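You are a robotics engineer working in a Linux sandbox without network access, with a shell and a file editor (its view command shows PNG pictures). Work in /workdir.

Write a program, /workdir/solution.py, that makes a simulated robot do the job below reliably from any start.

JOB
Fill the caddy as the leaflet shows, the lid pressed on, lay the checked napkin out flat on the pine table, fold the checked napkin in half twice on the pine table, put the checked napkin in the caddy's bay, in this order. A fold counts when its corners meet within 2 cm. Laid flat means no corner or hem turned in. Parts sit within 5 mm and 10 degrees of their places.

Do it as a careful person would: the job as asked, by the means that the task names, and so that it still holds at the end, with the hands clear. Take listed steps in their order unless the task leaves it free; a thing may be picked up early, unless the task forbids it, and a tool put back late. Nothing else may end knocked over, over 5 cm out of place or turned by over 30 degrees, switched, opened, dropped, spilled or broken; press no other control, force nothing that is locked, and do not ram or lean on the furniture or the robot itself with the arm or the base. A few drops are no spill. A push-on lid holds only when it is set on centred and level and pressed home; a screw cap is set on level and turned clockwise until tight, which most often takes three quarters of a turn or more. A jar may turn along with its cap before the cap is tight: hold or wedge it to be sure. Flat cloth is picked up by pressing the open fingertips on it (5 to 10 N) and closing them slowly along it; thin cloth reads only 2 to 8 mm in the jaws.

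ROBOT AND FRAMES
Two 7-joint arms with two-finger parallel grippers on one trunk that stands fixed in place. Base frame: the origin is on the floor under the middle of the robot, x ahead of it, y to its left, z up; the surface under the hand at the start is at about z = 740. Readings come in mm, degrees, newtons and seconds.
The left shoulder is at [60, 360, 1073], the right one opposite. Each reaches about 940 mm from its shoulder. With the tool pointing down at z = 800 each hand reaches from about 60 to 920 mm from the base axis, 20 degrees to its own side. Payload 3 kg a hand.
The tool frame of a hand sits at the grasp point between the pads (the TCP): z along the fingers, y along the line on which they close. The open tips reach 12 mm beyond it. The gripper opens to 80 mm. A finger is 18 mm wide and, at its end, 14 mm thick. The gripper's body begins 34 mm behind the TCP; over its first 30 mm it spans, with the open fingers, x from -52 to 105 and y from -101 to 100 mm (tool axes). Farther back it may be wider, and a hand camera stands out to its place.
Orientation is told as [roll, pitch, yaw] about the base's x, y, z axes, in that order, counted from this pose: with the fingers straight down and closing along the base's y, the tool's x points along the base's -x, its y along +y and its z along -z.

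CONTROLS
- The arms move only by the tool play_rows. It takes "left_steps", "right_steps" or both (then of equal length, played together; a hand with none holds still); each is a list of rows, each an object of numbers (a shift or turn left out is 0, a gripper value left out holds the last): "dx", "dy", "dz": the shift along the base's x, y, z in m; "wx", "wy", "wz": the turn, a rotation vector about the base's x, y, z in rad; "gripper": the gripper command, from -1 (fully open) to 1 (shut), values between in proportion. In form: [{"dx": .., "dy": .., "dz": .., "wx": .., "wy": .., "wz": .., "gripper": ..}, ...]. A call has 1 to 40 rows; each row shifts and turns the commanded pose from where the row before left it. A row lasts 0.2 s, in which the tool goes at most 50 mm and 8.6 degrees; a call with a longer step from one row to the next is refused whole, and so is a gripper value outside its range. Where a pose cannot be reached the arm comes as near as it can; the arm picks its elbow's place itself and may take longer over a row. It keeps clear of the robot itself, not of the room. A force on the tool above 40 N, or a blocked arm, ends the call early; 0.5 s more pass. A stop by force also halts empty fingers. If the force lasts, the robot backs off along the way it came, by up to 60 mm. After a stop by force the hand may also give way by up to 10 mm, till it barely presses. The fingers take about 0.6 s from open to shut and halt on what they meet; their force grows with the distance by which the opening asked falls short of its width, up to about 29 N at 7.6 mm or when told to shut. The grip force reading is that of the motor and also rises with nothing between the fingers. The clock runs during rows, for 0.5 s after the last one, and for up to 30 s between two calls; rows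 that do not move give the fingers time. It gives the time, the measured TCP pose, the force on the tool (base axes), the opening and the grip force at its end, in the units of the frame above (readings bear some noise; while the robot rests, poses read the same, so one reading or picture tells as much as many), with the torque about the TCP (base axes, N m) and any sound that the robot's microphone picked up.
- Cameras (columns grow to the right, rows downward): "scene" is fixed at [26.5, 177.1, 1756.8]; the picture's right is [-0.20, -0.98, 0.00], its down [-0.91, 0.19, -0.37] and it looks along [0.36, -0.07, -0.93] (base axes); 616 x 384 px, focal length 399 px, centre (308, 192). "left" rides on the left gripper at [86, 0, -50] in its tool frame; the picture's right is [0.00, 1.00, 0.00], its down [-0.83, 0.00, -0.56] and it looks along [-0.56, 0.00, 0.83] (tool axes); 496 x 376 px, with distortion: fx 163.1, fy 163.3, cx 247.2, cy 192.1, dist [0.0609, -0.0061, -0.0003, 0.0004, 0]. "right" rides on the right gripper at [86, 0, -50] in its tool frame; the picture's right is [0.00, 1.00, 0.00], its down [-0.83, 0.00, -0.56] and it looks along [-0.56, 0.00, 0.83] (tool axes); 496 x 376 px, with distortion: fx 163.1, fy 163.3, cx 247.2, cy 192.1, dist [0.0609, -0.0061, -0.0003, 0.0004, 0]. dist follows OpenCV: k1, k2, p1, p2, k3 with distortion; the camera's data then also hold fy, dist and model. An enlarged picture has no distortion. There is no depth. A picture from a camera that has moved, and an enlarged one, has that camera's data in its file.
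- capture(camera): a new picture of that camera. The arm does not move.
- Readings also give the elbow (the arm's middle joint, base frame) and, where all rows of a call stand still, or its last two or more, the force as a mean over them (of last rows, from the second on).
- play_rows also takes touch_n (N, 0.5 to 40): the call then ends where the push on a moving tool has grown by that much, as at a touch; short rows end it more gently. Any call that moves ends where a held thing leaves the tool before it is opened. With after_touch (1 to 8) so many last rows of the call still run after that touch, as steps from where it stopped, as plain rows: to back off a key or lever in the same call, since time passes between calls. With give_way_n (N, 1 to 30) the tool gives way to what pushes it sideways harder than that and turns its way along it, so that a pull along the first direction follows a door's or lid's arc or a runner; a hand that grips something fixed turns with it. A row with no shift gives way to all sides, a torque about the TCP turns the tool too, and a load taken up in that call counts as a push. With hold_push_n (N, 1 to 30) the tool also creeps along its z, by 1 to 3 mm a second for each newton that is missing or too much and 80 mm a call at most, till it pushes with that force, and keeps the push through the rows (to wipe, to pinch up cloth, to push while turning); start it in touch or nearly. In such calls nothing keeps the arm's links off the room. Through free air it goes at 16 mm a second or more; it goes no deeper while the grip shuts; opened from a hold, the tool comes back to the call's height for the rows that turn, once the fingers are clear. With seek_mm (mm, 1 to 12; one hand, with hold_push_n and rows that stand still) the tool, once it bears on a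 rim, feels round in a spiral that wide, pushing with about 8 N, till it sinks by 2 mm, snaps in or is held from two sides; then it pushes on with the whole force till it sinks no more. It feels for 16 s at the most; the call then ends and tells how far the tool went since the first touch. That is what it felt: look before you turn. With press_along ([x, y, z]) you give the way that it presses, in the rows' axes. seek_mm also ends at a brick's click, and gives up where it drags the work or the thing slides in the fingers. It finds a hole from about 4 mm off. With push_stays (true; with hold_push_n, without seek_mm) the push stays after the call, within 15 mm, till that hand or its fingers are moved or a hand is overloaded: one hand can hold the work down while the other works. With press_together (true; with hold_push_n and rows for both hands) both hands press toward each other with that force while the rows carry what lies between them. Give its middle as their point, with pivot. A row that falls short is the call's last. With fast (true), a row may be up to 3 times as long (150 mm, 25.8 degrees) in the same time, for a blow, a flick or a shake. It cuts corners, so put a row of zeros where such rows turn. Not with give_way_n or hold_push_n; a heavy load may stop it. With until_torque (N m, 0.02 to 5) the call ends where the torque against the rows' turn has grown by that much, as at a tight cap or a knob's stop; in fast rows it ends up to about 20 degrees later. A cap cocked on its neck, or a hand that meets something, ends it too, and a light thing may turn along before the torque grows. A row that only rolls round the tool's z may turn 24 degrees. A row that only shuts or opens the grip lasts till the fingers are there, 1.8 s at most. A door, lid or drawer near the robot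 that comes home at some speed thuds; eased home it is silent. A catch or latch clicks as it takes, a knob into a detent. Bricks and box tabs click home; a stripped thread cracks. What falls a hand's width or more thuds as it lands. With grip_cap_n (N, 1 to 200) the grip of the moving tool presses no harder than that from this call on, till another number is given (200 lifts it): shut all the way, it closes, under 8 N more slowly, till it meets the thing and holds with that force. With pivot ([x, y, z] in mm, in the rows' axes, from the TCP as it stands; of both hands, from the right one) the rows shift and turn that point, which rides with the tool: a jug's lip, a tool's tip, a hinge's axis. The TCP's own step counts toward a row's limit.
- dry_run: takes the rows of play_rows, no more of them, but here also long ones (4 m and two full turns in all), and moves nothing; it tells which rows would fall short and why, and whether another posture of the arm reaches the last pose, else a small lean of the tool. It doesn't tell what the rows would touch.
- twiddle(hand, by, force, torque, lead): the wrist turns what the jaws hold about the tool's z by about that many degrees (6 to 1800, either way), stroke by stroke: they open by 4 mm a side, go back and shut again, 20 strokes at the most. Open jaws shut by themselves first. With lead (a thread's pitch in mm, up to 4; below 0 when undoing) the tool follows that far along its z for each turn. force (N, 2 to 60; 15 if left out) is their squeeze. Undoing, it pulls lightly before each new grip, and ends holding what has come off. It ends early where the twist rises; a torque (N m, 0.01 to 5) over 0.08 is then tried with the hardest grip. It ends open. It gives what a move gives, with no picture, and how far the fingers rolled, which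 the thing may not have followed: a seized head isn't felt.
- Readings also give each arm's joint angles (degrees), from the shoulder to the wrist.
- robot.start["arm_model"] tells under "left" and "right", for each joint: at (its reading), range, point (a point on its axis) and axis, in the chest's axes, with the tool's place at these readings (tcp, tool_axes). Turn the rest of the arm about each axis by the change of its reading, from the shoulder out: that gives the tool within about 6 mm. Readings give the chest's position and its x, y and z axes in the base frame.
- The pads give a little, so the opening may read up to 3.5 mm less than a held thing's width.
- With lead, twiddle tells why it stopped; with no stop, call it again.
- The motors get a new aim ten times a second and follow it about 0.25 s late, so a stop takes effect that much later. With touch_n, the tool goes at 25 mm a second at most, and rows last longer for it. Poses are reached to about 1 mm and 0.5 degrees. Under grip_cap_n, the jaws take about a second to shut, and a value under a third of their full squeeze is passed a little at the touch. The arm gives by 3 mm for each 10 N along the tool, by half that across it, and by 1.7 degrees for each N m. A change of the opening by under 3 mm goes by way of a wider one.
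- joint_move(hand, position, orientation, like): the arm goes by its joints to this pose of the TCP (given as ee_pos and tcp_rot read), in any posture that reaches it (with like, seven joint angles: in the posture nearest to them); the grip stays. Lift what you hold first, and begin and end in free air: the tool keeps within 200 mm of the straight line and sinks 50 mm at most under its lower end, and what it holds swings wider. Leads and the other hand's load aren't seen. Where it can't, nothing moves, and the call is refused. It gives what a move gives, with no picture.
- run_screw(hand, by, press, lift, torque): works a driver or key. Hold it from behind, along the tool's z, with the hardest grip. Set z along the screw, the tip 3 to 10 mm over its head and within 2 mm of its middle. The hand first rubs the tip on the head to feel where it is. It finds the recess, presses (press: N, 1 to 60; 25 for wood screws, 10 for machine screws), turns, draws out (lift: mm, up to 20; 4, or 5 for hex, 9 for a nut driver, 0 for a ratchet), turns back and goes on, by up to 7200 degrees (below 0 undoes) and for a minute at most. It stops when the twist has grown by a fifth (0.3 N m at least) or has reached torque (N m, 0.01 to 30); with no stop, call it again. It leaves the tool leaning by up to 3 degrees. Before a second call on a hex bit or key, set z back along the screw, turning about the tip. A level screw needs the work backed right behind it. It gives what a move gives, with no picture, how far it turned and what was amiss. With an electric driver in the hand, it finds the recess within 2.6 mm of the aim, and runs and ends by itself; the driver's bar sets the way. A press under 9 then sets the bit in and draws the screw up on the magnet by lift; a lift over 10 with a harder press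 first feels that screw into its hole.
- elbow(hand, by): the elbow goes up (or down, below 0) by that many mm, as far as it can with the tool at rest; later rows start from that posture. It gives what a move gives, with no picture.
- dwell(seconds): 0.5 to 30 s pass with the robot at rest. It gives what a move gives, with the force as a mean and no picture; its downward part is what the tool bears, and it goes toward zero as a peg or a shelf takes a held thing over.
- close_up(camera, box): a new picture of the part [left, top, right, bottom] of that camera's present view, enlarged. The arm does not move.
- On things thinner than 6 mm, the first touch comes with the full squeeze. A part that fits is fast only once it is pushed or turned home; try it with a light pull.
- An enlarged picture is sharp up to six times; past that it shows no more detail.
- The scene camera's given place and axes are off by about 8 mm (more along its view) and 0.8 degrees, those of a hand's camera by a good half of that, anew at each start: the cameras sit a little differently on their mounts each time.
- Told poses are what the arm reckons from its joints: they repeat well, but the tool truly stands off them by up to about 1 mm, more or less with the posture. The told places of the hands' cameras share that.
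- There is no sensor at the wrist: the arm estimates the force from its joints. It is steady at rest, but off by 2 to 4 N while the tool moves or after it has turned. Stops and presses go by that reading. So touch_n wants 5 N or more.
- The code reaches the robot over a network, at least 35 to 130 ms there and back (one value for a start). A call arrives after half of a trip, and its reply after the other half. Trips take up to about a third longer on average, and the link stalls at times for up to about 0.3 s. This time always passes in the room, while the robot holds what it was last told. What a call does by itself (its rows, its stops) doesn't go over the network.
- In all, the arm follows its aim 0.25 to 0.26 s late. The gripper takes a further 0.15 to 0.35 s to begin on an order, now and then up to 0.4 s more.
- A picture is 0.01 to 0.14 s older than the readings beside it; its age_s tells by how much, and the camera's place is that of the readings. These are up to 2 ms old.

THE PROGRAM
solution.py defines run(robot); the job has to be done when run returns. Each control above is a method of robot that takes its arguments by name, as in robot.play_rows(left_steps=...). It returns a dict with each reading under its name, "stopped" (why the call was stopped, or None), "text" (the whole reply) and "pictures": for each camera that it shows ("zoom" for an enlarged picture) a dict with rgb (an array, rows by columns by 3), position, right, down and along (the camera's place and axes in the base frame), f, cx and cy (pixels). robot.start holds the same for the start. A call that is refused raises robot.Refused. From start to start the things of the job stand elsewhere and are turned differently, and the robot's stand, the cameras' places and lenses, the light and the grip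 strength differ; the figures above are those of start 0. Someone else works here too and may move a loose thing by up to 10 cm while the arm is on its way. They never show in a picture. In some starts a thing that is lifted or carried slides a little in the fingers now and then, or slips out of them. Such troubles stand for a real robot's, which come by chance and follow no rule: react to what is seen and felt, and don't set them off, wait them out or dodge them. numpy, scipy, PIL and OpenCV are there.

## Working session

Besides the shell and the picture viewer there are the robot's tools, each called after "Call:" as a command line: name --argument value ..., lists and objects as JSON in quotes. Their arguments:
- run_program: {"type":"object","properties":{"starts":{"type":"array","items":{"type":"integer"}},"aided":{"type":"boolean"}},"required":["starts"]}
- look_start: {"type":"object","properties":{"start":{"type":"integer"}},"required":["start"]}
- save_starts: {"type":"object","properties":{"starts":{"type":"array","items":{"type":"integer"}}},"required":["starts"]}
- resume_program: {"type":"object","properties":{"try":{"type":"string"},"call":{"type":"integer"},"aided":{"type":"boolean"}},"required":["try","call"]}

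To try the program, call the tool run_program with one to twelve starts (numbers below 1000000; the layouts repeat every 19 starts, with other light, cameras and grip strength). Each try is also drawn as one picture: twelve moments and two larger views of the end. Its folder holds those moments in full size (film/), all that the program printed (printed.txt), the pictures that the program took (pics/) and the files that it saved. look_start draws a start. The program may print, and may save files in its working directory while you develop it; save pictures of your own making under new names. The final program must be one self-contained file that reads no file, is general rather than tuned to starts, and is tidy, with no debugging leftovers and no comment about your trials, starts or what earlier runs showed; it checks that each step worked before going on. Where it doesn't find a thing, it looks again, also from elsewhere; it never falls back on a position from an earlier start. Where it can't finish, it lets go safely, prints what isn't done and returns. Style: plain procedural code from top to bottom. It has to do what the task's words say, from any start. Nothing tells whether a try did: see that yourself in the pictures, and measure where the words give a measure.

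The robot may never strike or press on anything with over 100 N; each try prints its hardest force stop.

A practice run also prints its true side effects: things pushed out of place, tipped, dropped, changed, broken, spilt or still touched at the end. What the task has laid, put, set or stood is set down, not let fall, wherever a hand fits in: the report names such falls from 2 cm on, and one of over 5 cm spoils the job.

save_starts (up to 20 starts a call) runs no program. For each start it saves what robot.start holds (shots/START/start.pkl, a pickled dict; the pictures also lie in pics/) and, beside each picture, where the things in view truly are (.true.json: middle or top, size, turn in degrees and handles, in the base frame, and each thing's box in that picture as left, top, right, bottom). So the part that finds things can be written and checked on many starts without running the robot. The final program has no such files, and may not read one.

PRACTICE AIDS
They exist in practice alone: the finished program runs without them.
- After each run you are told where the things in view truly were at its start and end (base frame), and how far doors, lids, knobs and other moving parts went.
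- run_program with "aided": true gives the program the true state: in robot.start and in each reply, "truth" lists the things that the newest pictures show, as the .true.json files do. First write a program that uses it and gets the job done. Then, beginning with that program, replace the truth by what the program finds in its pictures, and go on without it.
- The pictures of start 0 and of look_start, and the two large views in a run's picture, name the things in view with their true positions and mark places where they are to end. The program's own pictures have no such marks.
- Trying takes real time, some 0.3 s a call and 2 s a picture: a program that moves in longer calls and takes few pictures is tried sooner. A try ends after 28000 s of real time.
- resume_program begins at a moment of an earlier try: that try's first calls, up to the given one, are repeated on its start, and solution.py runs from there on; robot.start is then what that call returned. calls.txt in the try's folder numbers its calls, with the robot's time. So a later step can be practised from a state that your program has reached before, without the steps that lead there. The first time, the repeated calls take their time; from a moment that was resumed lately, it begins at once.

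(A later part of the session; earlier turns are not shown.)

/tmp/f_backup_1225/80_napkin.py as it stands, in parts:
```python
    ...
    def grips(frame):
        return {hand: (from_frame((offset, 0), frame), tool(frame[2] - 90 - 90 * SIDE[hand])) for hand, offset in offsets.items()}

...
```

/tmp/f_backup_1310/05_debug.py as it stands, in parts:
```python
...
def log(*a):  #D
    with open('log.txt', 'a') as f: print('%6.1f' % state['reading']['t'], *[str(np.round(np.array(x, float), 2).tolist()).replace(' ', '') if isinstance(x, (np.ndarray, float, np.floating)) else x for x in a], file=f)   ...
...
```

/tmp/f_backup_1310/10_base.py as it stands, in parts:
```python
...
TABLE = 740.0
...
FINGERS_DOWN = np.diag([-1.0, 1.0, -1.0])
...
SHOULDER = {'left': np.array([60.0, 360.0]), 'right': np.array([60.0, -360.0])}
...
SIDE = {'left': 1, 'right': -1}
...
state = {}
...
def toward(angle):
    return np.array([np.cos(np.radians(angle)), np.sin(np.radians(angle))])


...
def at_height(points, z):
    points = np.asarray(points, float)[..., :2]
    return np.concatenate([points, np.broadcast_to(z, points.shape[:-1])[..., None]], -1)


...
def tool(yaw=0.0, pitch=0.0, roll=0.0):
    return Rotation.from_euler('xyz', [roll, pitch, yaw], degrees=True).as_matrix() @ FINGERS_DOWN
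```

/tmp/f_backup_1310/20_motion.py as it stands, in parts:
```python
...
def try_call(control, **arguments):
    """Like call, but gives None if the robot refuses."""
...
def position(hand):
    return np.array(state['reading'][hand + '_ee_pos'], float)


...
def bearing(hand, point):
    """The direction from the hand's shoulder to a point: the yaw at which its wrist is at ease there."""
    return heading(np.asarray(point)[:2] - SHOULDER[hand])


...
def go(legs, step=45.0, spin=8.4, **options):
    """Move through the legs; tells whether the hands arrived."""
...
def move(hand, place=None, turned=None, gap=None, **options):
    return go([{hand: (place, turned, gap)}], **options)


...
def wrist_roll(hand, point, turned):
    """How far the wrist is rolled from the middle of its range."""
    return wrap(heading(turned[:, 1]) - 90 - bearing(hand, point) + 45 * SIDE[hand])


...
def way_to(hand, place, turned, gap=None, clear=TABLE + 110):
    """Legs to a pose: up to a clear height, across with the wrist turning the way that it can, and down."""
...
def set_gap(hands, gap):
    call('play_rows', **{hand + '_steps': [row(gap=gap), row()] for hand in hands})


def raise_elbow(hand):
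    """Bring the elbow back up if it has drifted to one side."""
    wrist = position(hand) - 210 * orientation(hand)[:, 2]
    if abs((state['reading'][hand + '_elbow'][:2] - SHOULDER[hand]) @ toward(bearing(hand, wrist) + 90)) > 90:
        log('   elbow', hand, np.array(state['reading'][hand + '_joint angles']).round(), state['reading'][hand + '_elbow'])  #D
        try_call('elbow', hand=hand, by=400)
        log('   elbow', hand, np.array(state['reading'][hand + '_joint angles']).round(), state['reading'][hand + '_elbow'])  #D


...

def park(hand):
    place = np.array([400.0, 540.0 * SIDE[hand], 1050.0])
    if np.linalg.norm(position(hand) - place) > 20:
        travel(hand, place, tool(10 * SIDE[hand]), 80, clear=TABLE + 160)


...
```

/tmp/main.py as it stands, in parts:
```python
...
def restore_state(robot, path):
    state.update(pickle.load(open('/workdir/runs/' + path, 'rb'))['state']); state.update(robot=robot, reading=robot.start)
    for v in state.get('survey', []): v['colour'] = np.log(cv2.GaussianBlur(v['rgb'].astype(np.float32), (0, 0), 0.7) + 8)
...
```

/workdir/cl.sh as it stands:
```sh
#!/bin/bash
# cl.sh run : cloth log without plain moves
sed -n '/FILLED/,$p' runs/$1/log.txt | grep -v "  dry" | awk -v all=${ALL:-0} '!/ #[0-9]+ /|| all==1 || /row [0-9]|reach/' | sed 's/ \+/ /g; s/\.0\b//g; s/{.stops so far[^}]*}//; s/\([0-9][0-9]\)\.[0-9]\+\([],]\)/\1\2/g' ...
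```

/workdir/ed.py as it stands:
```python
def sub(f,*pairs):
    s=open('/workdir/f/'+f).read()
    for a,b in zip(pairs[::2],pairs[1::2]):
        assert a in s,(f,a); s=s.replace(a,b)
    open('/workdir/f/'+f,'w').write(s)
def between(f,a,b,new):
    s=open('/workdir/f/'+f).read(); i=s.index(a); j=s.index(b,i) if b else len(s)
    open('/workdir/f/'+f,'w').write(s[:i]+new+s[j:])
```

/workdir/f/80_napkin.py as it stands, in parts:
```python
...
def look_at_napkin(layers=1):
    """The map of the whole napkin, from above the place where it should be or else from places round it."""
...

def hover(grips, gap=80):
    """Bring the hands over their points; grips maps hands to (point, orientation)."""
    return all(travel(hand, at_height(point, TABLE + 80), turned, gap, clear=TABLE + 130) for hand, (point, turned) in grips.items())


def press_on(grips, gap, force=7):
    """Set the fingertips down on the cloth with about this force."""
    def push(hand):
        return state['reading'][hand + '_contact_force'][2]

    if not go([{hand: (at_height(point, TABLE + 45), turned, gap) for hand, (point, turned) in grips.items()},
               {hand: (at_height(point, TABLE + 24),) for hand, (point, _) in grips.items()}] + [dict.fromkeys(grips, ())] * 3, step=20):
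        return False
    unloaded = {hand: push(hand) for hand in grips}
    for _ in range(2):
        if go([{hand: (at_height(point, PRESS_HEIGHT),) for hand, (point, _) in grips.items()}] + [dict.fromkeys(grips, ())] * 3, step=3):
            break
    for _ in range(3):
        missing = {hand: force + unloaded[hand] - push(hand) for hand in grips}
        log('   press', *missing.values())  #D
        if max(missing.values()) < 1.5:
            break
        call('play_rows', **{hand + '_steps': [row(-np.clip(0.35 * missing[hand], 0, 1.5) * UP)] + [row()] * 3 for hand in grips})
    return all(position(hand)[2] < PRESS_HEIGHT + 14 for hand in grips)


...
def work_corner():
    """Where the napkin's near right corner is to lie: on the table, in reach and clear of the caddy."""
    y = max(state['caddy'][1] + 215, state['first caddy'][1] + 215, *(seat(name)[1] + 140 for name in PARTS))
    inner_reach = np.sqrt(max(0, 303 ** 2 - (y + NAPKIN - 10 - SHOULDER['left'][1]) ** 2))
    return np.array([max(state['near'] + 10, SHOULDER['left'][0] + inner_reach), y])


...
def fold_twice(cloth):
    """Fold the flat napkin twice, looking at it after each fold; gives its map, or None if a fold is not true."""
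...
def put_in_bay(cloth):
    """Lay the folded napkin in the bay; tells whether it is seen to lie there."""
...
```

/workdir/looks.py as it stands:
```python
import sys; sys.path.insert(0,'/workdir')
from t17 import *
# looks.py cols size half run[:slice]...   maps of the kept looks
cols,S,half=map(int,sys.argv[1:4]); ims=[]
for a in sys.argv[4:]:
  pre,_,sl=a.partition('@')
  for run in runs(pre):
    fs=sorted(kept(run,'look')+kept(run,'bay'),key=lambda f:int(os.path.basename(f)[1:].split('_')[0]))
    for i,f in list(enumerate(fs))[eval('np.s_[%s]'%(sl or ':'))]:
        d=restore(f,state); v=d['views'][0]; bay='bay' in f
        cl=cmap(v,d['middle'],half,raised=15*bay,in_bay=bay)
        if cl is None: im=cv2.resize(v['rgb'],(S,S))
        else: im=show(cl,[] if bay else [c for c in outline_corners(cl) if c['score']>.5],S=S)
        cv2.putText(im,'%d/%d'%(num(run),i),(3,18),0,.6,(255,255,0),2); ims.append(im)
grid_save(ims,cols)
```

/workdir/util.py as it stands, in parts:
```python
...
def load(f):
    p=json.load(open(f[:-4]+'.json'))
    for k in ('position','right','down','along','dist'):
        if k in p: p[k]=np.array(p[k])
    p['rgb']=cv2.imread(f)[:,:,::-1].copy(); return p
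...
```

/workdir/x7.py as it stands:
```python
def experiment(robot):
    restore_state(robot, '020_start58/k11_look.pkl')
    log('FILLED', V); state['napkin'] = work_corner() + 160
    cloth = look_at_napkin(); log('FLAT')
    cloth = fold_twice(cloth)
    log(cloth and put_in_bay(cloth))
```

```bash
cd /workdir && ALL=1 W=230 ./cl.sh 034_start58 | head -50
```

```text
 87 FILLED {}
 88.6 #53 L[557,233,1039][-0.1,15,-0.2] F[-2.5,-3.6,3.2] g79.6 j47,5,-35 
 88.6 TRUE look [[666,405,749],[676,86,741],[367,72,743],[357,388,755]] 0.95 755
 88.6 FLAT
 92.5 #56 L[356,383,820][2.4,-0.1,-87] F[-0.5,-1.4,1.8] g79.6 j50,-4,-63 
 96.5 #57 L[356,382,819][2.4,0,-87] F[1.2,0.1,1.3] g79.6 j50,-4,-63 R[374,77,819][-1.7,0.2,94] F[-0.1,0,1.9] g80 j32,25,20 
 96.5 still left 88 [2,3,6]
 96.5 still right 98 [2,2,3.06]
 98.2 #60 L[357,382,814][2,-0.2,-86] F[0.5,-0.3,1.6] g33.6 j63,-2,-74 R[374,77,801][-2,0.2,94] F[-0.6,0,-0.1] g33.8 j34,27,18 {'left hand out of reach, approached as far as the arm can': 'row 1 (row 1: joint 4 at its end (1 is at 
 99.7 #61 L[357,382,814][2,-0.2,-86] F[-0.3,-0.2,1.5] g19.6 j63,-2,-74 R[374,77,801][-2,0.2,94] F[0.3,-0.5,0.1] g19.8 j34,27,18 {'heard': 'thud'} heard: thud
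 101 #62 L[356,383,850][2,-0.2,-86] F[-1.8,1.4,0.2] g19.6 j42,-18,-61 R[374,77,850][-2.1,0.2,94] F[1.2,0.9,-0.6] g19.8 j31,20,22 
 105 #63 R[399,-539,1050][0.2,0.3,-9.9] F[1.4,1.4,-0.6] g80 j-20,-27,-7 
 107.9 #64 L[551,240,1039][0.3,15,0.2] F[-4.5,-3.1,0.4] g79.6 j53,4,-41 
 107.9 TRUE look [[666,405,749],[676,86,741],[367,72,743],[357,388,755]] 0.95 755
 107.9 QUAD [[371,66],[352,393],[671,410],[676,91]] [328,319,320,305] [3,0,2,1] 4.19 0.99
 112 #67 L[356,382,819][1.7,0.1,-87] F[-2.6,-1.6,1.9] g79.6 j58,-5,-73 
 116 #68 R[374,78,819][-1.7,-0.3,94] F[0.4,-0.3,0.3] g80 j31,25,20 
 116 still left 89 [2,3.43,7]
 116 still right 101 [2,2.24,3]
 118 #71 L[356,382,811][1.8,0,-87] F[-1.2,-1,2.2] g34.4 j84,-1,-95 R[374,77,802][-2.2,-0.3,94] F[1.1,0.5,-0.1] g34.2 j33,27,18 {'left hand out of reach, approached as far as the arm can': 'row 1 (row 1: joint 4 at its end (1 is at
 119.8 #72 L[356,382,811][1.8,0,-87] F[-0.8,-0.7,2.3] g20.4 j84,-1,-95 R[374,77,802][-2.3,0.2,94] F[0.3,-0.1,0] g20.2 j33,27,18 
 120.8 #73 L[356,382,813][1.8,0,-87] F[0.1,-0.1,0.9] g20.4 j75,-2,-88 R[374,78,822][-2.3,0.2,94] F[0.2,0.2,0.8] g20.2 j32,24,20 {'left hand out of reach, approached as far as the arm can': 'row 1 (row 1: joint 4 at its end (1 is a
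 121.9 #74 L[356,382,850][1.8,0.1,-87] F[-0.8,-1.5,1.4] g20.4 j46,-20,-66 R[375,77,849][-2.3,0.2,94] F[-0.2,0.8,-1.3] g20.2 j30,21,22 
 125.9 #75 R[398,-540,1050][0.3,-0.4,-10] F[0.4,3,-0.2] g80 j-21,-28,-6 
 128.9 #76 L[551,240,1038][0,15,0] F[-4.8,-3.8,1.6] g80 j58,5,-47 
 128.9 TRUE look [[666,405,749],[676,86,741],[367,72,743],[357,388,755]] 0.95 755
 128.9 QUAD [[371,66],[352,393],[670,410],[675,91]] [328,319,320,305] [3,1,2,2] 4.63 0.99
 132.8 #79 L[356,383,820][2.1,-0.2,-87] F[-0.7,0.7,2.7] g80 j60,-6,-76 
 136.8 #80 R[375,78,820][-1.6,0.2,94] F[-0.7,-0.1,1.3] g80 j29,25,22 
 136.8 still left 89 [2,3,7]
 136.8 still right 99 [2,2,3.04]
 138.5 #83 L[356,383,813][2,-0.2,-87] F[-1.6,-1.6,1.1] g33.6 j73,-2,-85 R[374,76,802][-2.2,0.2,94] F[-0.1,0.7,0.1] g34 j31,27,20 {'left hand out of reach, approached as far as the arm can': "row 1 (row 1: the arm would meet the ro
 139.9 #84 L[356,383,813][2,-0.2,-87] F[-1.2,0.7,2.9] g19.6 j73,-2,-85 R[374,77,803][-2.2,0.2,94] F[-0.5,-1,-0.8] g20 j31,27,20 
 141.3 #85 L[356,383,850][2,-0.2,-87] F[1.2,1.2,1.8] g19.6 j45,-20,-65 R[375,77,849][-2.1,0.2,94] F[-0.1,-0.1,-0.1] g20 j28,21,24 
 145.3 #86 R[398,-540,1051][0.3,-0.2,-10] F[0.4,3.4,-0.4] g80 j-21,-27,-6 
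 148.1 #87 L[551,241,1039][0.1,15,0.4] F[-4.6,-5.1,1.3] g80 j57,4,-46 
 148.1 TRUE look [[666,405,749],[676,86,741],[367,72,743],[357,388,755]] 0.95 755
 148.1 QUAD [[371,66],[352,393],[671,410],[676,91]] [328,319,320,305] [3,0,2,1] 4.5 0.99
 148.1 None
```

```bash
cd /workdir && grep "out of reach" runs/034_start58/log.txt | cut -c150-600 | head -4; cat kin.py | head -50; python3 - <<'E'
import pickle
d=pickle.load(open('/workdir/shots/0/start.pkl','rb'))
m=d['arm_model']['left']
print(m)
E
```

```text
18  {'left hand out of reach, approached as far as the arm can': 'row 1 (row 1: joint 4 at its end (1 is at the shoulder); short by 12.0 mm and 0.0 degrees)'}
18  {'left hand out of reach, approached as far as the arm can': 'row 1 (row 1: joint 4 at its end (1 is at the shoulder); short by 9.0 mm and 0.0 degrees)'}
 {'left hand out of reach, approached as far as the arm can': 'row 1 (row 1: joint 4 at its end (1 is at the shoulder); short by 18.0 mm and 0.0 degrees)'}
20  {'left hand out of reach, approached as far as the arm can': "row 1 (row 1: the arm would meet the robot's body; short by 11.0 mm and 0.0 degrees)"}
import pickle,numpy as np
from scipy.spatial.transform import Rotation as Rot
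from scipy.optimize import least_squares
d=pickle.load(open('shots/0/start.pkl','rb'))
AM=d['arm_model']; CH=np.array(d['chest position'])
DOWN=np.diag([-1.,1,-1])
def tool(yaw=0,pitch=0,roll=0): return Rot.from_euler('xyz',[roll,pitch,yaw],degrees=True).as_matrix()@DOWN
def fk(h,q,pts=False):
    m=AM[h]; R=np.eye(3); t=np.zeros(3); P=[]
    Rs=Rot.from_rotvec(np.array(m['axis'])*np.radians(np.array(q)-m['at'])[:,None]).as_matrix()
    for i in range(7):
        p=np.array(m['point'][i]); P.append(R@p+t+CH)
        t=R@(p-Rs[i]@p)+t; R=R@Rs[i]
    out=(R@np.array(m['tcp'])+t+CH, R@np.array(m['tool_axes']).T)
    return out+(np.array(P),) if pts else out
def ik(h,p,R,q0=None,w=0.002):
    m=AM[h]; lo,hi=np.array(m['range']).T
    q0=np.array(m['at']) if q0 is None else np.clip(q0,lo+1e-3,hi-1e-3)
    def f(q):
        a,B=fk(h,q); return np.r_[a-p,Rot.from_matrix(B@R.T).as_rotvec()*200,(q-q0)*w]
    s=least_squares(f,q0,bounds=(lo,hi),max_nfev=100)
    return s.x,np.linalg.norm(s.fun[:6])
if __name__=='__main__':
    np.set_printoptions(precision=0,suppress=True)
    for r in (220,240,260,280,300,320):
      for z in (765,790,860):
        for pitch in (0,15):
            q,e=ik('right',np.array([60+r,-360,z]),tool(0,pitch))
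            best=min((ik('right',np.array([60+r,-360,z]),tool(0,pitch),q+np.array([a,0,-a,0,a,0,0])) for a in (-50,50)),key=lambda x:x[1])
            print(r,z,pitch,q,round(e,1),best[0],round(best[1],1))
    for r in (760,780,800,820,840,860,880,900):
        print(r,[round(ik('right',np.array([60+r,-360,755]),tool(0,-pitch))[1],1) for pitch in (0,10,20,30,45)])
{'at': [-7.44, -24.17, -2.55, 143.32, -1.19, 60.93, -9.16], 'range': [[-164.0, 164.0], [-99.0, 99.0], [-164.0, 164.0], [6.0, 174.0], [-164.0, 164.0], [-33.0, 179.0], [-209.0, 119.0]], 'point': [[60.0, 360.0, 0.0], [60.0, 360.0, 0.0], [-68.3, 343.3, 288.3], [5.8, 356.6, 322.0], [376.2, 418.2, 206.9], [376.2, 418.2, 206.9], [462.9, 432.2, 99.7]], 'axis': [[0.0, 0.0, -1.0], [-0.1294, 0.9916, 0.0], [0.4059, 0.053, -0.9124], [-0.1696, 0.9854, -0.0182], [-0.862, -0.1393, 0.4874], [-0.1596, 0.9872, -0.0001], [0.0017, 0.0003, 1.0]], 'slides': [False, False, False, False, False, False, False], 'tcp': [462.7, 432.2, -0.3], 'tool_axes': [[-1.0, -0.0004, 0.0017], [-0.0004, 1.0, -0.0003], [-0.0017, -0.0003, -1.0]]}
```

```bash
cd /workdir && python3 - <<'E'
from ed import *
between('20_motion.py', "def raise_elbow(hand):", "def park(hand):", '''def swing_to(hand, place, turned):
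    """Go to a pose by the joints, in the posture with the elbow up; tells whether the robot did so."""
    easy = [-SIDE[hand] * bearing(hand, place), 10, 0, 115, 0, 55, SIDE[hand] * wrist_roll(hand, place, turned) - 45]
    log('   joint move', hand, place)  #D
    return try_call('joint_move', hand=hand, position=list(place), like=easy,
                    orientation=list(Rotation.from_matrix(turned @ FINGERS_DOWN).as_euler('xyz', degrees=True))) is not None


def ease_posture(hand):
    """Bring the elbow back up if it has drifted to one side, and untwist an upright upper arm before the hand goes down."""
    wrist = position(hand) - 210 * orientation(hand)[:, 2]
    if abs((state['reading'][hand + '_elbow'][:2] - SHOULDER[hand]) @ toward(bearing(hand, wrist) + 90)) > 90:
        log('   elbow', hand, np.array(state['reading'][hand + '_joint angles']).round(), state['reading'][hand + '_elbow'])  #D
        try_call('elbow', hand=hand, by=400)
    _, lean, twist = state['reading'][hand + '_joint angles'][:3]
    if abs(lean) < 12 and abs(twist) > 30 and position(hand)[2] < TABLE + 150:
        swing_to(hand, position(hand), orientation(hand))


def travel(hand, place, turned, gap=None, clear=TABLE + 110):
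    """Bring the hand to a pose in free air, by its joints where the straight way fails; tells whether it is there."""
    if not go(way_to(hand, place, turned, gap, clear)):
        move(hand, at_height(position(hand), max(position(hand)[2], clear + 100)))
        if not (swing_to(hand, at_height(place, max(place[2], clear + 100)), turned) and move(hand, place, turned, gap)):
            return False
    ease_posture(hand)
    return True


''')
sub('80_napkin.py', "303 ** 2", "335 ** 2")
E
rm -f cnt/*; cat rs.py x7.py > /tmp/main.py; ./mk.sh /tmp/main.py
```

```text
1594 solution.py
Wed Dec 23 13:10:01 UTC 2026
```

Call:
resume_program --try "020_start58" --call 56 --aided true

```text
start 58: the program ran to its end; ended at 165 s after 40 calls; force stops 1, the hardest at 59 N; side effects: none; picture: runs/035_start58/film.png
truly, at the start (base frame, mm): supper caddy middle [545.0, -141.0, 755.0], turned -90.0 degrees; chili shaker middle [321.0, 58.0, 772.0], turned 103.0 degrees; salt shaker middle [382.0, -105.0, 784.0], turned 91.0 degrees; pepper shaker middle [314.0, -112.0, 772.0], turned -141.0 degrees; butter pot middle [313.0, -287.0, 766.0], turned 72.0 degrees; butter pot lid middle [403.0, -339.0, 753.0], turned -16.0 degrees; checked napkin middle [534.0, 210.0, 755.0], its own corners [[571.0, 241.0, 741.0], [617.0, 161.0, 756.0], [542.0, 89.0, 741.0], [450.0, 322.0, 741.0]], 33% lying open; pine table top [695.0, 150.0, 740.0], turned 90.0 degrees; caddy's bay top [545.0, -105.0, 746.0], turned 90.0 degrees; shaker board middle [369.0, -111.0, 746.0], turned -92.0 degrees
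truly, at the end (base frame, mm): supper caddy middle [545.0, -141.0, 755.0], turned -90.0 degrees; chili shaker middle [205.0, 37.0, 62.0], turned 95.0 degrees; salt shaker middle [383.0, -105.0, 784.0], turned 91.0 degrees; pepper shaker middle [314.0, -112.0, 772.0], turned -141.0 degrees; butter pot middle [313.0, -287.0, 766.0], turned 72.0 degrees; butter pot lid middle [403.0, -339.0, 753.0], turned -16.0 degrees; checked napkin middle [515.0, 239.0, 741.0], its own corners [[666.0, 405.0, 749.0], [676.0, 86.0, 741.0], [367.0, 72.0, 743.0], [357.0, 388.0, 755.0]], 95% lying open; pine table top [695.0, 150.0, 740.0], turned 90.0 degrees; caddy's bay top [545.0, -105.0, 746.0], turned 90.0 degrees; caddy leaflet middle [917.0, 128.0, 873.0], turned -91.0 degrees
```

```bash
cd /workdir && ALL=1 W=260 ./cl.sh 035_start58 | head -50
```

```text
 87 FILLED {}
 88.6 #53 L[589,232,1040][-0.1,15,-0.3] F[-3,-3.7,3] g79.6 j45,11,-35 
 88.6 TRUE look [[666,405,749],[676,86,741],[367,72,743],[357,388,755]] 0.95 755
 88.6 FLAT
 92.5 #56 L[355,383,819][2,-0.2,-86] F[-1,-1.6,1.5] g79.6 j49,-4,-62 
 92.5 joint move left [355,383,819]
 96.8 #57 
 100.9 #58 R[374,77,820][-1.8,0.1,94] F[-0.7,-0.7,1.7] g80 j32,24,20 
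 100.9 still left 87 [1.41,3.68,7]
 100.9 still right 99 [2,2,3]
 103.6 #61 L[357,382,800][2.3,-0.1,-86] F[1.9,-0.7,2.2] g33.6 j-93,-23,110 R[375,82,814][1.4,-0.3,94] F[-0.1,1,-1.6] g68.2 j30,27,22 row 3 (right hand): force passed its limit at 59 N (the readings are from after the stop) 
 105.2 #62 L[357,382,800][2.3,0,-86] F[-0.2,1,2.9] g19.6 j-93,-23,110 R[376,83,815][0.4,-0.5,94] F[-0.8,0.1,0.4] g20.2 j30,26,22 {'heard': 'thud', 'stops so far': '1, the hardest at 59 N'} heard: thud
 106.5 #63 L[356,382,849][2.2,0,-86] F[0.3,0.9,2.1] g19.6 j-62,-29,77 R[376,82,849][0.5,-0.5,94] F[0.5,-0.3,-0.4] g20.2 j28,22,24 
 110.5 #64 R[399,-539,1049][0.4,0.3,-9.9] F[0.6,4.6,-0.7] g80 j-21,-27,-5 
 113.3 #65 L[552,241,1039][0.1,15,0.2] F[-5.5,-3.3,1.7] g79.6 j-90,-50,84 
 113.3 elbow left [-91,-51,84,113,46,94,-22] [145, 121, 1278]
 116.1 #66 L[552,242,1038][-0.1,15,-0.1] F[-4.9,-2.8,1.6] g79.6 j-142,-3,154 {'left hand out of reach, approached as far as the arm can': 'row 1', 'stops so far': '1, the hardest at 59 N'}
 116.1 TRUE look [[666,405,749],[676,86,741],[367,72,743],[357,388,755]] 0.95 755
 116.1 QUAD [[371,65],[352,393],[671,410],[676,91]] [329,319,320,305] [4,0,2,2] 4.59 0.99
 120.2 #69 L[356,382,819][2,0.2,-86] F[-1.2,-1.8,2.9] g79.6 j-117,6,101 
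 120.2 joint move left [356,382,819]
 126.5 #70 
 130.5 #71 R[375,77,820][-1.9,0.1,94] F[-0.6,0.4,1] g80 j30,25,21 
 130.5 still left 89 [1.41,3.43,6.49]
 130.5 still right 99 [2,3,3]
 132.5 #74 L[357,382,814][1.9,0.3,-86] F[-1.2,-0.2,1.8] g43.6 j64,-2,-76 R[376,76,803][-1.9,0,94] F[0.2,-0.3,0.5] g34 j31,27,20 {'left hand out of reach, approached as far as the arm can': 'row 1 (row 1: joint 4 at its end (1 is at the shoulder); short by 12 m
 133.7 #75 L[357,382,814][1.9,0.3,-86] F[-1,0.5,2.2] g20 j64,-2,-76 R[376,76,803][-1.9,0,94] F[0.6,0.3,0.1] g20 j31,27,20 
 135 #76 L[356,382,849][1.9,0,-86] F[-1.2,0.7,1.2] g20 j42,-18,-61 R[376,76,850][-1.9,0,94] F[1.9,0,-1] g20 j28,21,24 
 139.2 #77 R[399,-539,1049][0.2,-0.1,-10] F[0.9,2.3,-2] g80 j-22,-27,-4 
 142.8 #78 L[551,242,1038][0.1,15,-0.3] F[-3.3,-3.9,2.1] g80 j53,4,-42 
 142.8 TRUE look [[666,405,749],[676,86,741],[367,72,743],[357,388,755]] 0.95 755
 142.8 QUAD [[371,66],[352,393],[671,410],[675,91]] [328,319,320,305] [3,1,2,2] 4.64 0.99
 146.8 #81 L[356,382,820][1.9,0,-87] F[-0.4,-1.9,1.6] g80 j57,-5,-73 
 146.8 joint move left [356,382,820]
 148.8 #82 R[399,-539,1050][0.1,-0.1,-10] F[0.8,2.8,-1.4] g80 j-22,-27,-4 
 152.8 #83 R[375,77,820][-1.9,0.2,94] F[1.1,0.4,-0.7] g80 j28,25,23 
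 152.8 still left 89 [2,3,6.44]
 152.8 still right 100 [2.12,3,3.02]
 154.6 #86 L[356,382,815][1.9,-0.1,-86] F[-1.6,0.8,2.7] g33.6 j59,-2,-70 R[375,76,802][-2.1,-0.1,94] F[0.4,-0.2,1.2] g33.6 j30,28,21 {'left hand out of reach, approached as far as the arm can': 'row 1 (row 1: joint 4 at its end (1 is at the shoulder); short by
 156 #87 L[356,382,815][1.9,-0.1,-86] F[-2.4,0.2,2.4] g19.6 j59,-2,-70 R[375,76,802][-2.1,-0.1,94] F[0.3,0.3,0.4] g19.6 j30,28,21 
 157.3 #88 L[356,383,849][1.9,-0.1,-86] F[1.1,0.4,0.2] g19.6 j40,-17,-58 R[376,76,849][-2.1,-0.1,94] F[-0.7,0.6,0.1] g19.6 j26,21,26 
 161.3 #89 R[399,-540,1050][0.1,-0.2,-10] F[0.3,2.7,-0.8] g80 j-24,-27,-3 
 164.1 #90 L[550,240,1039][0.1,15,0.1] F[-4.7,-1.6,1.6] g80 j52,4,-40 
 164.1 TRUE look [[666,405,749],[676,86,741],[367,72,743],[357,388,755]] 0.95 755
 164.1 QUAD [[371,66],[352,393],[671,410],[675,91]] [328,319,319,305] [3,1,2,1] 4.14 0.99
 164.1 None
```

```bash
cd /workdir && sed -n '55,64p' runs/035_start58/calls.txt | cut -c1-300; python3 - <<'E'
import re,glob,numpy as np
rows=[]
for f in sorted(glob.glob('runs/0[12]*/log.txt')):
    for l in open(f):
        for m in re.finditer(r'([LR])\[([-\d.]+),([-\d.]+),([-\d.]+)\]\[([-\d.]+),([-\d.]+),([-\d.]+)\] F\S+ g[\d.]+( j(-?\d+),(-?\d+),(-?\d+))?',l):
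            h=m[1]; x,y,z,ro,pi,ya=map(float,m.groups()[1:7])
            r=np.hypot(x-60,y-(360 if h=='L' else -360))
            bad=('left hand out' in l and h=='L') or ('right hand out' in l and h=='R')
            if r<335 and z<860 and abs(ro)+abs(pi)<8 and (bad or z<757): rows.append((h,round(r),int(z),int(ya),m[8],'BAD '+re.sub(r'.*can.: ','',l)[:70].strip() if bad else '',f.split('/')[1]))
seen=set()
for r in sorted(rows):
    k=(r[0],r[1]//3,r[6],bool(r[5]))
    if k not in seen: seen.add(k); print(*r)
E
```

```text
55 86.7 s close_up
56 87.0 s close_up
57 88.6 s play_rows
58 88.7 s close_up
59 89.1 s close_up
60 92.5 s play_rows
61 96.8 s joint_move
62 100.9 s play_rows
63 101.0 s close_up
64 101.1 s close_upTraceback (most recent call last):
  File "<stdin>", line 11, in <module>
TypeError: '<' not supported between instances of 'str' and 'NoneType'
```

```bash
cd /workdir && python3 - <<'E'
import re,glob,numpy as np
rows=[]
for f in sorted(glob.glob('runs/0[12]*/log.txt')):
    for l in open(f):
        for m in re.finditer(r'([LR])\[([-\d.]+),([-\d.]+),([-\d.]+)\]\[([-\d.]+),([-\d.]+),([-\d.]+)\] F\S+ g[\d.]+( j(-?\d+),(-?\d+),(-?\d+))?',l):
            h=m[1]; x,y,z,ro,pi,ya=map(float,m.groups()[1:7])
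            r=np.hypot(x-60,y-(360 if h=='L' else -360))
            bad=('left hand out' in l and h=='L') or ('right hand out' in l and h=='R')
            if r<345 and z<860 and abs(ro)+abs(pi)<8 and (bad or z<790): rows.append((h,round(r),int(z),int(ya),m[8] or '','BAD '+re.sub(r'.*can.: ','',l)[:70].strip() if bad else '',f.split('/')[1]))
seen=set()
for r in sorted(rows):
    k=(r[0],r[1]//6,r[6],bool(r[5]))
    if k not in seen: seen.add(k); print(*r)
E
```

```text
L 280 754 23   014_start32
L 283 753 24   014_start32
L 297 752 -59   013_start0
L 297 753 -42  j16,19,-4  027_start58
L 297 753 31   014_start32
L 297 755 -28  j51,16,-12  019_start41
L 297 762 17  j-5,13,-6  019_start38
L 298 752 -88   014_start25
L 298 755 -42  j12,18,-1  029_start58
L 298 761 -29  j41,13,-6  020_start60
L 299 753 -86  j11,19,0  020_start58
L 299 753 -59  j2,19,-3  020_start57
L 299 754 -91  j43,19,-19  023_start58
L 300 753 -91  j24,18,12  021_start58
L 300 753 -91  j38,18,-14  025_start58
L 300 753 -90  j24,18,12  022_start58
L 300 753 -59  j3,19,-4  020_start57
L 300 753 31   014_start32
L 303 753 -86  j11,19,0  020_start58
L 303 754 -91  j41,19,-18  023_start58
L 304 753 -87  j15,19,-10  019_start42
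L 304 753 -87  j40,27,-42  019_start38
L 304 760 -89   014_start20
L 305 753 -91  j28,17,0  024_start58
L 306 752 -47  j76,37,-54  019_start41
L 306 753 -90  j24,18,11  022_start58
L 306 753 -90  j36,18,-13  025_start58
L 306 753 32  j-10,19,-5  019_start51
L 307 753 -91  j41,19,-18  023_start58
L 307 753 -86  j13,19,-2  020_start58
L 308 753 -91  j25,18,11  021_start58
L 308 761 -85  j13,18,-21  020_start57
L 309 753 -91  j29,17,0  024_start58
L 309 814 -44  j75,0,-109 BAD 'row 4 (row 4: joint 4 at its end (1 is at the shoulder); short by 17. 020_start70
L 310 754 -45  j107,-21,-158  020_start70
L 310 760 -86   014_start23
L 311 753 17  j-43,19,8  019_start53
L 311 756 -44  j34,20,-17  020_start60
L 312 752 -50  j76,37,-54  019_start41
L 312 753 -43  j126,-23,-148  019_start44
L 312 754 -45  j14,19,-3  020_start60
L 312 754 -45  j22,19,-9  020_start68
L 312 755 -45  j20,23,-34  019_start51
L 312 756 -44   014_start20
L 312 757 -45  j-12,17,1  020_start57
L 312 762 17  j-46,17,13  019_start53
L 313 753 -91  j28,17,0  024_start58
L 313 753 -90  j33,18,-11  025_start58
L 313 753 -44  j10,19,0  020_start58
L 313 755 -45  j4,17,6  020_start63
L 313 755 -44   014_start23
L 313 756 -44   014_start25
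L 314 753 -91  j27,18,8  021_start58
L 314 753 -91  j36,19,-15  023_start58
L 314 753 -53   013_start17
L 314 756 -45   014_start22
L 314 756 134  j-124,-25,140  019_start49
L 315 754 -90  j24,18,10  022_start58
L 315 756 -44  j-2,17,3  019_start42
L 316 756 -45  j11,20,-18  019_start38
L 316 756 -44  j38,20,-19  019_start47
L 318 752 -65  j-136,-30,134  019_start53
L 318 753 -89  j24,21,-11  020_start68
L 318 754 -91  j27,18,7  021_start58
L 318 754 -90  j23,18,10  022_start58
L 318 762 -91  j15,18,-2  020_start63
L 319 753 -91  j28,18,0  024_start58
L 319 755 134  j-4,20,-14  019_start51
L 320 752 -61   014_start25
L 320 753 -67  j82,-27,-140  020_start70
L 321 756 -44  j29,21,-22  020_start59
L 321 784 -46  j54,12,-29  019_start40
L 322 761 -91  j79,35,-55  019_start47
L 323 753 -48  j134,-23,-151  019_start44
L 324 752 -59  j-14,19,-3  019_start38
L 324 753 -48  j16,19,-2  020_start59
L 324 766 -44  j121,-22,-141  019_start49
L 325 753 -91  j13,20,0  020_start63
L 325 753 -45  j24,21,-22  020_start72
L 326 753 -91  j27,18,0  024_start58
L 326 753 -89  j25,21,-12  020_start68
L 326 755 -45  j117,-23,-149  020_start71
L 327 753 -12  j44,21,-16  019_start40
L 328 753 -53  j33,21,-14  020_start60
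L 329 761 -55  j120,-21,-152  019_start52
L 330 752 -55  j18,21,-14  019_start49
L 330 753 -55  j115,-24,-148  019_start52
L 330 754 17  j-17,17,-8  019_start38
L 330 768 -89  j29,17,-17  020_start68
L 331 753 -67  j-22,20,8  019_start44
L 331 756 -44  j-1,18,-3  020_start69
L 332 753 -91  j15,20,-2  020_start63
L 333 762 -65  j-43,18,13  019_start53
L 335 753 -13  j5,18,2  020_start59
L 335 753 29   013_start15
L 335 761 -58  j32,16,0  020_start66
L 335 762 -53  j125,-25,-138  019_start40
L 336 753 -63   014_start20
L 336 753 -58  j29,18,1  020_start66
L 336 753 -57  j44,20,-6  019_start47
L 336 760 29   013_start15
L 337 753 -60  j21,19,-3  020_start72
L 337 753 0  j88,57,-65  019_start41
L 337 756 -44  j118,-23,-149  019_start52
L 337 762 -65  j0,16,0  019_start53
L 341 753 -50  j20,20,-6  020_start60
L 342 753 -67   014_start22
L 342 753 -4  j13,19,0  019_start49
L 343 752 -55  j24,20,-7  020_start68
L 343 753 -60  j18,19,-1  020_start72
L 343 753 -13  j41,22,-21  019_start40
L 343 753 -8   014_start20
L 344 753 -50  j11,21,-13  020_start60
L 344 753 -7  j21,20,-7  019_start53
R 311 777 0   010_start16
R 320 779 29   014_start29
R 330 778 50   014_start32
R 331 776 50   010_start13
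R 331 779 49  j43,11,2  019_start51
R 337 777 30  j42,12,-6  019_start42
R 337 778 30   013_start4
R 338 778 30   012_start4
R 341 787 30   012_start7
R 341 787 30   013_start7
R 341 789 0   012_start12
R 342 765 0   010_start1
R 342 768 40   013_start1
R 342 789 39   013_start9
R 342 789 40   011_start9
R 342 789 40  j14,10,19  019_start47
R 345 764 0   014_start20
```

```bash
cd /workdir && python3 - <<'E'
from ed import *
between('20_motion.py', "def swing_to(hand, place, turned):", "def park(hand):", '''def raise_elbow(hand):
    """Bring the elbow back up if it has drifted to one side."""
    wrist = position(hand) - 210 * orientation(hand)[:, 2]
    if abs((state['reading'][hand + '_elbow'][:2] - SHOULDER[hand]) @ toward(bearing(hand, wrist) + 90)) > 90:
        log('   elbow', hand, np.array(state['reading'][hand + '_joint angles']).round(), state['reading'][hand + '_elbow'])  #D
        try_call('elbow', hand=hand, by=400)


def travel(hand, place, turned, gap=None, clear=TABLE + 110):
    """Bring the hand to a pose in free air, by its joints where the straight way fails; tells whether it is there."""
    if not go(way_to(hand, place, turned, gap, clear)):
        move(hand, at_height(position(hand), max(position(hand)[2], clear + 100)))
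        easy = [-SIDE[hand] * bearing(hand, place), 10, 0, 115, 0, 55, SIDE[hand] * wrist_roll(hand, place, turned) - 45]
        log('   joint move', hand, place)  #D
        if not (try_call('joint_move', hand=hand, position=list(at_height(place, max(place[2], clear + 100))), like=easy,
                        orientation=list(Rotation.from_matrix(turned @ FINGERS_DOWN).as_euler('xyz', degrees=True)))
                and move(hand, place, turned, gap)):
            return False
    raise_elbow(hand)
    return True


def persist(legs, **options):
    """Like go, but goes on to the last leg where the arm has fallen short of it without meeting anything."""
    arrived = go(legs, **options)
    for _ in range(3):
        if not arrived and not state['reading']['stopped']:
            arrived = go(legs[-1:], **options)
    return arrived


''')
between('80_napkin.py', "def hover(grips, gap=80):", "def press_on(", '''def hover(grips, gap=80):
    """Bring the hands over their points; grips maps hands to (point, orientation).

    A point close to the shoulder is neared low and from farther out, so that the upper arm keeps leaning forward."""
    for hand, (point, turned) in grips.items():
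        close = max(0, 420 - np.linalg.norm(point - SHOULDER[hand]))
        if not travel(hand, at_height(point + close * toward(bearing(hand, point)), TABLE + 80), turned, gap, clear=TABLE + 120):
            return False
        if close and not persist([{hand: (at_height(point, TABLE + 80 - min(close / 6, 15)),)}]):
            return False
    return True


''')
sub('80_napkin.py', '''    if not go([{hand: (at_height(point, TABLE + 45), turned, gap) for hand, (point, turned) in grips.items()},
               {hand: (at_height(point, TABLE + 24),) for hand, (point, _) in grips.items()}] + [dict.fromkeys(grips, ())] * 3, step=20):
        return False
''', '''    if not persist([{hand: (at_height(point, TABLE + height), turned, gap) for hand, (point, turned) in grips.items()}
                    for height in (45, 24, 24, 24, 24)], step=20):
        return False
''')
E
cat > x7.py <<'E'
def experiment(robot):
    restore_state(robot, '020_start58/k11_look.pkl')
    log('FILLED', V); state['napkin'] = work_corner() + 160
    travel('right', np.array([321, 58, 860.]), tool(30), 70); move('right', np.array([321, 58, 790.])); set_gap(['right'], 0)
    go([{'right': (np.array([321, 58, 880.]),)}, {'right': (np.array([740, -200, 880.]),)}, {'right': (np.array([740, -200, 791.]),)}]); set_gap(['right'], 70); move('right', np.array([740, -200, 880.]))
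    cloth = look_at_napkin(); log('FLAT')
    cloth = fold_twice(cloth)
    log(cloth and put_in_bay(cloth))
E
rm -f cnt/*; cat rs.py x7.py > /tmp/main.py; ./mk.sh /tmp/main.py
```

```text
1606 solution.py
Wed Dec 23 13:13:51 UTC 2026
```

Call:
resume_program --try "020_start58" --call 56 --aided true

```text
start 58: the program ran to its end; ended at 210 s after 65 calls; force stops 2, the hardest at 40 N; side effects: none; picture: runs/036_start58/film.png
truly, at the start (base frame, mm): supper caddy middle [545.0, -141.0, 755.0], turned -90.0 degrees; chili shaker middle [321.0, 58.0, 772.0], turned 103.0 degrees; salt shaker middle [382.0, -105.0, 784.0], turned 91.0 degrees; pepper shaker middle [314.0, -112.0, 772.0], turned -141.0 degrees; butter pot middle [313.0, -287.0, 766.0], turned 72.0 degrees; butter pot lid middle [403.0, -339.0, 753.0], turned -16.0 degrees; checked napkin middle [534.0, 210.0, 755.0], its own corners [[571.0, 241.0, 741.0], [617.0, 161.0, 756.0], [542.0, 89.0, 741.0], [450.0, 322.0, 741.0]], 33% lying open; pine table top [695.0, 150.0, 740.0], turned 90.0 degrees; caddy's bay top [545.0, -105.0, 746.0], turned 90.0 degrees; shaker board middle [369.0, -111.0, 746.0], turned -92.0 degrees
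truly, at the end (base frame, mm): supper caddy middle [545.0, -141.0, 755.0], turned -90.0 degrees; chili shaker middle [741.0, -199.0, 772.0], turned 103.0 degrees; salt shaker middle [382.0, -105.0, 784.0], turned 91.0 degrees; pepper shaker middle [314.0, -112.0, 772.0], turned -141.0 degrees; butter pot middle [313.0, -287.0, 766.0], turned 72.0 degrees; butter pot lid middle [403.0, -339.0, 753.0], turned -16.0 degrees; checked napkin middle [543.0, 230.0, 744.0], its own corners [[617.0, 316.0, 748.0], [609.0, 298.0, 741.0], [575.0, 301.0, 741.0], [616.0, 300.0, 746.0]], 25% lying open; pine table top [695.0, 150.0, 740.0], turned 90.0 degrees; caddy's bay top [545.0, -105.0, 746.0], turned 90.0 degrees; caddy leaflet middle [917.0, 128.0, 873.0], turned -91.0 degrees
```

```bash
cd /workdir && ALL=1 W=200 ./cl.sh 036_start58 | grep -v "g[0-9.]* j[-0-9,]* R.*g[0-9.]* j[-0-9,]* $" | head -120
```

```text
 87 FILLED {}
 90.8 #53 R[320,58,859][0.1,0.2,29] F[1.6,0.2,-0.4] g70 j21,15,34 
 91.9 #54 R[321,57,789][0.2,0.2,29] F[1.5,1.3,1.1] g70 j28,26,25 
 93.8 #55 R[321,57,790][0.2,0.2,30] F[0.5,1.8,-1.4] g31.6 j28,25,25 
 97.5 #56 R[740,-200,790][0.2,0.1,30] F[-0.7,2.1,-0.9] g31.6 j-1,49,17 
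 99 #57 R[740,-199,790][0.2,0.1,30] F[0.2,0.4,-0.6] g69.6 j-1,49,17 
 100 #58 R[739,-201,880][0.2,0.1,30] F[-0.7,3.4,-0.5] g69.6 j-2,40,19 
 103.2 #59 R[399,-538,1049][0.2,-0.2,-10] F[0.6,1.7,-0.5] g79.6 j-32,-27,4 
 104.8 TRUE look [[666,405,749],[676,86,741],[367,72,743],[357,388,755]] 0.95 755
 104.8 FLAT
 109.3 #63 L[478,391,819][2,0.1,-86] F[-1.4,0.4,0.9] g79.6 j34,13,-33 
 111.3 #64 L[358,382,805][2,0.1,-86] F[-0.2,-0.7,2.2] g79.6 j36,2,-33 
 115.3 #65 R[374,76,820][-2.3,0.3,94] F[0.1,0.6,-0.8] g79.6 j21,27,30 
 115.3 still left 87 [1.41,4,7]
 115.3 still right 99 [2,2.59,3]
 120 #69 L[356,382,753][1.8,0.1,-86] F[1.8,-1.2,3.7] g34.2 j1,20,11 R[375,76,753][-1.9,0,94] F[-0.2,1,-0.2] g34.4 j26,36,24 row 8 (left hand): force passed its limit at 40 N (the readings are from aft
 121.7 #70 L[359,382,753][2,0.1,-86] F[3.3,-1.9,9.2] g30.8 j1,21,11 
 121.7 press -0.4 -3.2
 124.3 #72 L[364,384,753][2.1,0,-86] F[-0.5,-0.4,3] g16.8 j1,20,10 R[383,79,753][-1.8,-0.1,94] F[-1.4,-1,0.8] g17.2 j25,37,24 row 2 (left hand): force passed its limit at 40 N (the readings are from a
 125.3 #73 
 129.6 pinch 1.6 2
 141.5 #80 R[399,-539,1050][0.4,0,-9.5] F[1.1,2.7,-0.8] g80 j-19,-27,-7 
 144.5 #81 L[631,244,1040][0.4,15,0.1] F[-5.1,-3.2,0.8] g79.6 j66,34,-69 
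 144.5 elbow left [66,35,-69,97,31,87,-10] [212, 203, 1314]
 146.2 #82 {'left hand out of reach, approached as far as the arm can': 'row 1', 'stops so far': '2, the hardest at 40 N'}
 146.2 TRUE look [[665,406,748],[680,88,741],[667,90,756],[661,402,747]] 0.49 756
 146.2 QUAD [[523,77],[506,402],[667,408],[678,91]] [326,162,317,156] [3,1,2,0] 3.42 0.5
 146.2 middle [0.08,-1.81]
 149.5 #85 L[593,242,820][0,0,2.3] F[-3.8,-2.3,2.8] g79.6 j39,27,-25 
 149.5 still left 585 [1,2.97,6]
 152 #87 L[592,243,764][0,0,2.4] F[-4,-4.9,2] g79.6 j35,34,-20 
 154.2 #88 L[594,242,753][0,-0.2,2.4] F[-4.6,-3.4,11] g79.6 j34,36,-19 
 154.2 press 2
 155.6 #89 
 155.6 press 1.8
 157 #90 
 157 press -0.1
 159.5 #91 L[595,241,753][0,-0.3,2.5] F[-4.8,-2.2,14] g71.2 j34,36,-19 
 160.9 #92 L[595,242,753][0,-0.2,2.5] F[-3.1,-2.3,11] g65.2 j34,36,-19 
 162.6 #93 L[595,241,753][0,-0.3,2.7] F[-3.2,-3.7,10] g60.2 j34,36,-19 
 164.2 #94 L[595,241,753][0,-0.1,2.7] F[-4.3,-2,11] g50 j34,36,-19 
 165.4 #95 L[595,241,753][0,-0.4,2.8] F[-2.6,-3.1,10] g43.8 j34,36,-19 
 167.6 #96 L[595,241,753][-0.1,-0.3,2.8] F[-1.6,-3,11] g36.2 j34,36,-18 
 169.4 #97 L[595,241,753][-0.1,-0.2,2.8] F[-4.6,-2.4,13] g31.2 j34,36,-18 
 171.2 #98 L[595,242,753][-0.1,-0.5,2.6] F[-2.8,-3.6,13] g21.6 j34,36,-18 
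 172.9 #99 L[595,241,753][-0.1,-0.3,2.8] F[-1.6,-6.3,10] g17.2 j34,36,-18 
 174.7 #100 L[595,242,753][-0.2,-0.1,2.9] F[-3.2,-3,12] g7.2 j34,36,-18 
 180.5 #101 
 181.6 #102 L[593,241,764][-0.2,0,2.7] F[-6.6,-4.4,0.5] g6.8 j34,34,-19 
 181.6 pinch 6.8
 186.4 #103 L[545,204,815][20,0,-0.3] F[-3.4,-2.5,1.2] g2.8 j56,27,-33 
 186.4 laid 2.8
 188.1 #104 L[545,204,815][20,0,-0.3] F[-3.2,-3.2,1.1] g29.6 j56,27,-33 
 190.5 #105 L[544,92,769][10,0,0.2] F[-4.1,-1.1,1.3] g29.6 j51,35,-20 
 191.5 #106 
 192.9 #107 L[543,93,850][10,-0.1,0.2] F[-2.2,-3.2,-0.6] g29.6 j54,24,-23 
 195.3 #108 L[580,197,1037][-0.2,15,0.1] F[-4.6,-3.4,1.4] g80 j40,10,-26 
 195.3 TRUE look [[616,315,750],[609,298,741],[575,301,741],[616,300,747]] 0.25 767
 195.3 QUAD [[468,148],[460,307],[619,317],[625,146]] [159,160,172,157] [3,1,4,10] 10.1 0.25
 200 #111 L[596,290,820][0.3,0.1,-131] F[0.2,0.2,2.1] g0 j23,24,-14 
 202.4 #112 L[613,311,763][0.1,0,-131] F[-1,0,1.8] g0 j17,33,-10 
 204.1 #113 L[614,311,754][0.2,0,-131] F[-2.1,0.8,7.7] g0 j16,35,-10 
 205.7 #114 L[613,311,846][0.1,0,-131] F[1.2,0.7,-0.1] g0 j20,22,-15 
 209.6 #115 L[578,230,1038][0.1,14,0.2] F[-5.4,-3.7,0.5] g79.6 j43,9,-31 
 209.6 TRUE look [[617,316,748],[609,298,741],[575,301,741],[616,300,746]] 0.25 767
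 209.6 QUAD [[468,149],[460,308],[619,318],[625,144]] [159,160,174,157] [3,1,5,12] 12.23 0.25
 209.6 None
```

```bash
cd /workdir && python3 looks.py 4 400 200 036 && python3 - <<'E'
from PIL import Image
import glob
fs=sorted(glob.glob('runs/036_start58/film/*.png')); print(fs)
E
```

```text
['runs/036_start58/film/00_87s.png', 'runs/036_start58/film/01_92s.png', 'runs/036_start58/film/02_103s.png', 'runs/036_start58/film/03_109s.png', 'runs/036_start58/film/04_115s.png', 'runs/036_start58/film/05_129s.png', 'runs/036_start58/film/06_136s.png', 'runs/036_start58/film/07_154s.png', 'runs/036_start58/film/08_163s.png', 'runs/036_start58/film/09_173s.png', 'runs/036_start58/film/10_200s.png', 'runs/036_start58/film/11_210s.png']
```

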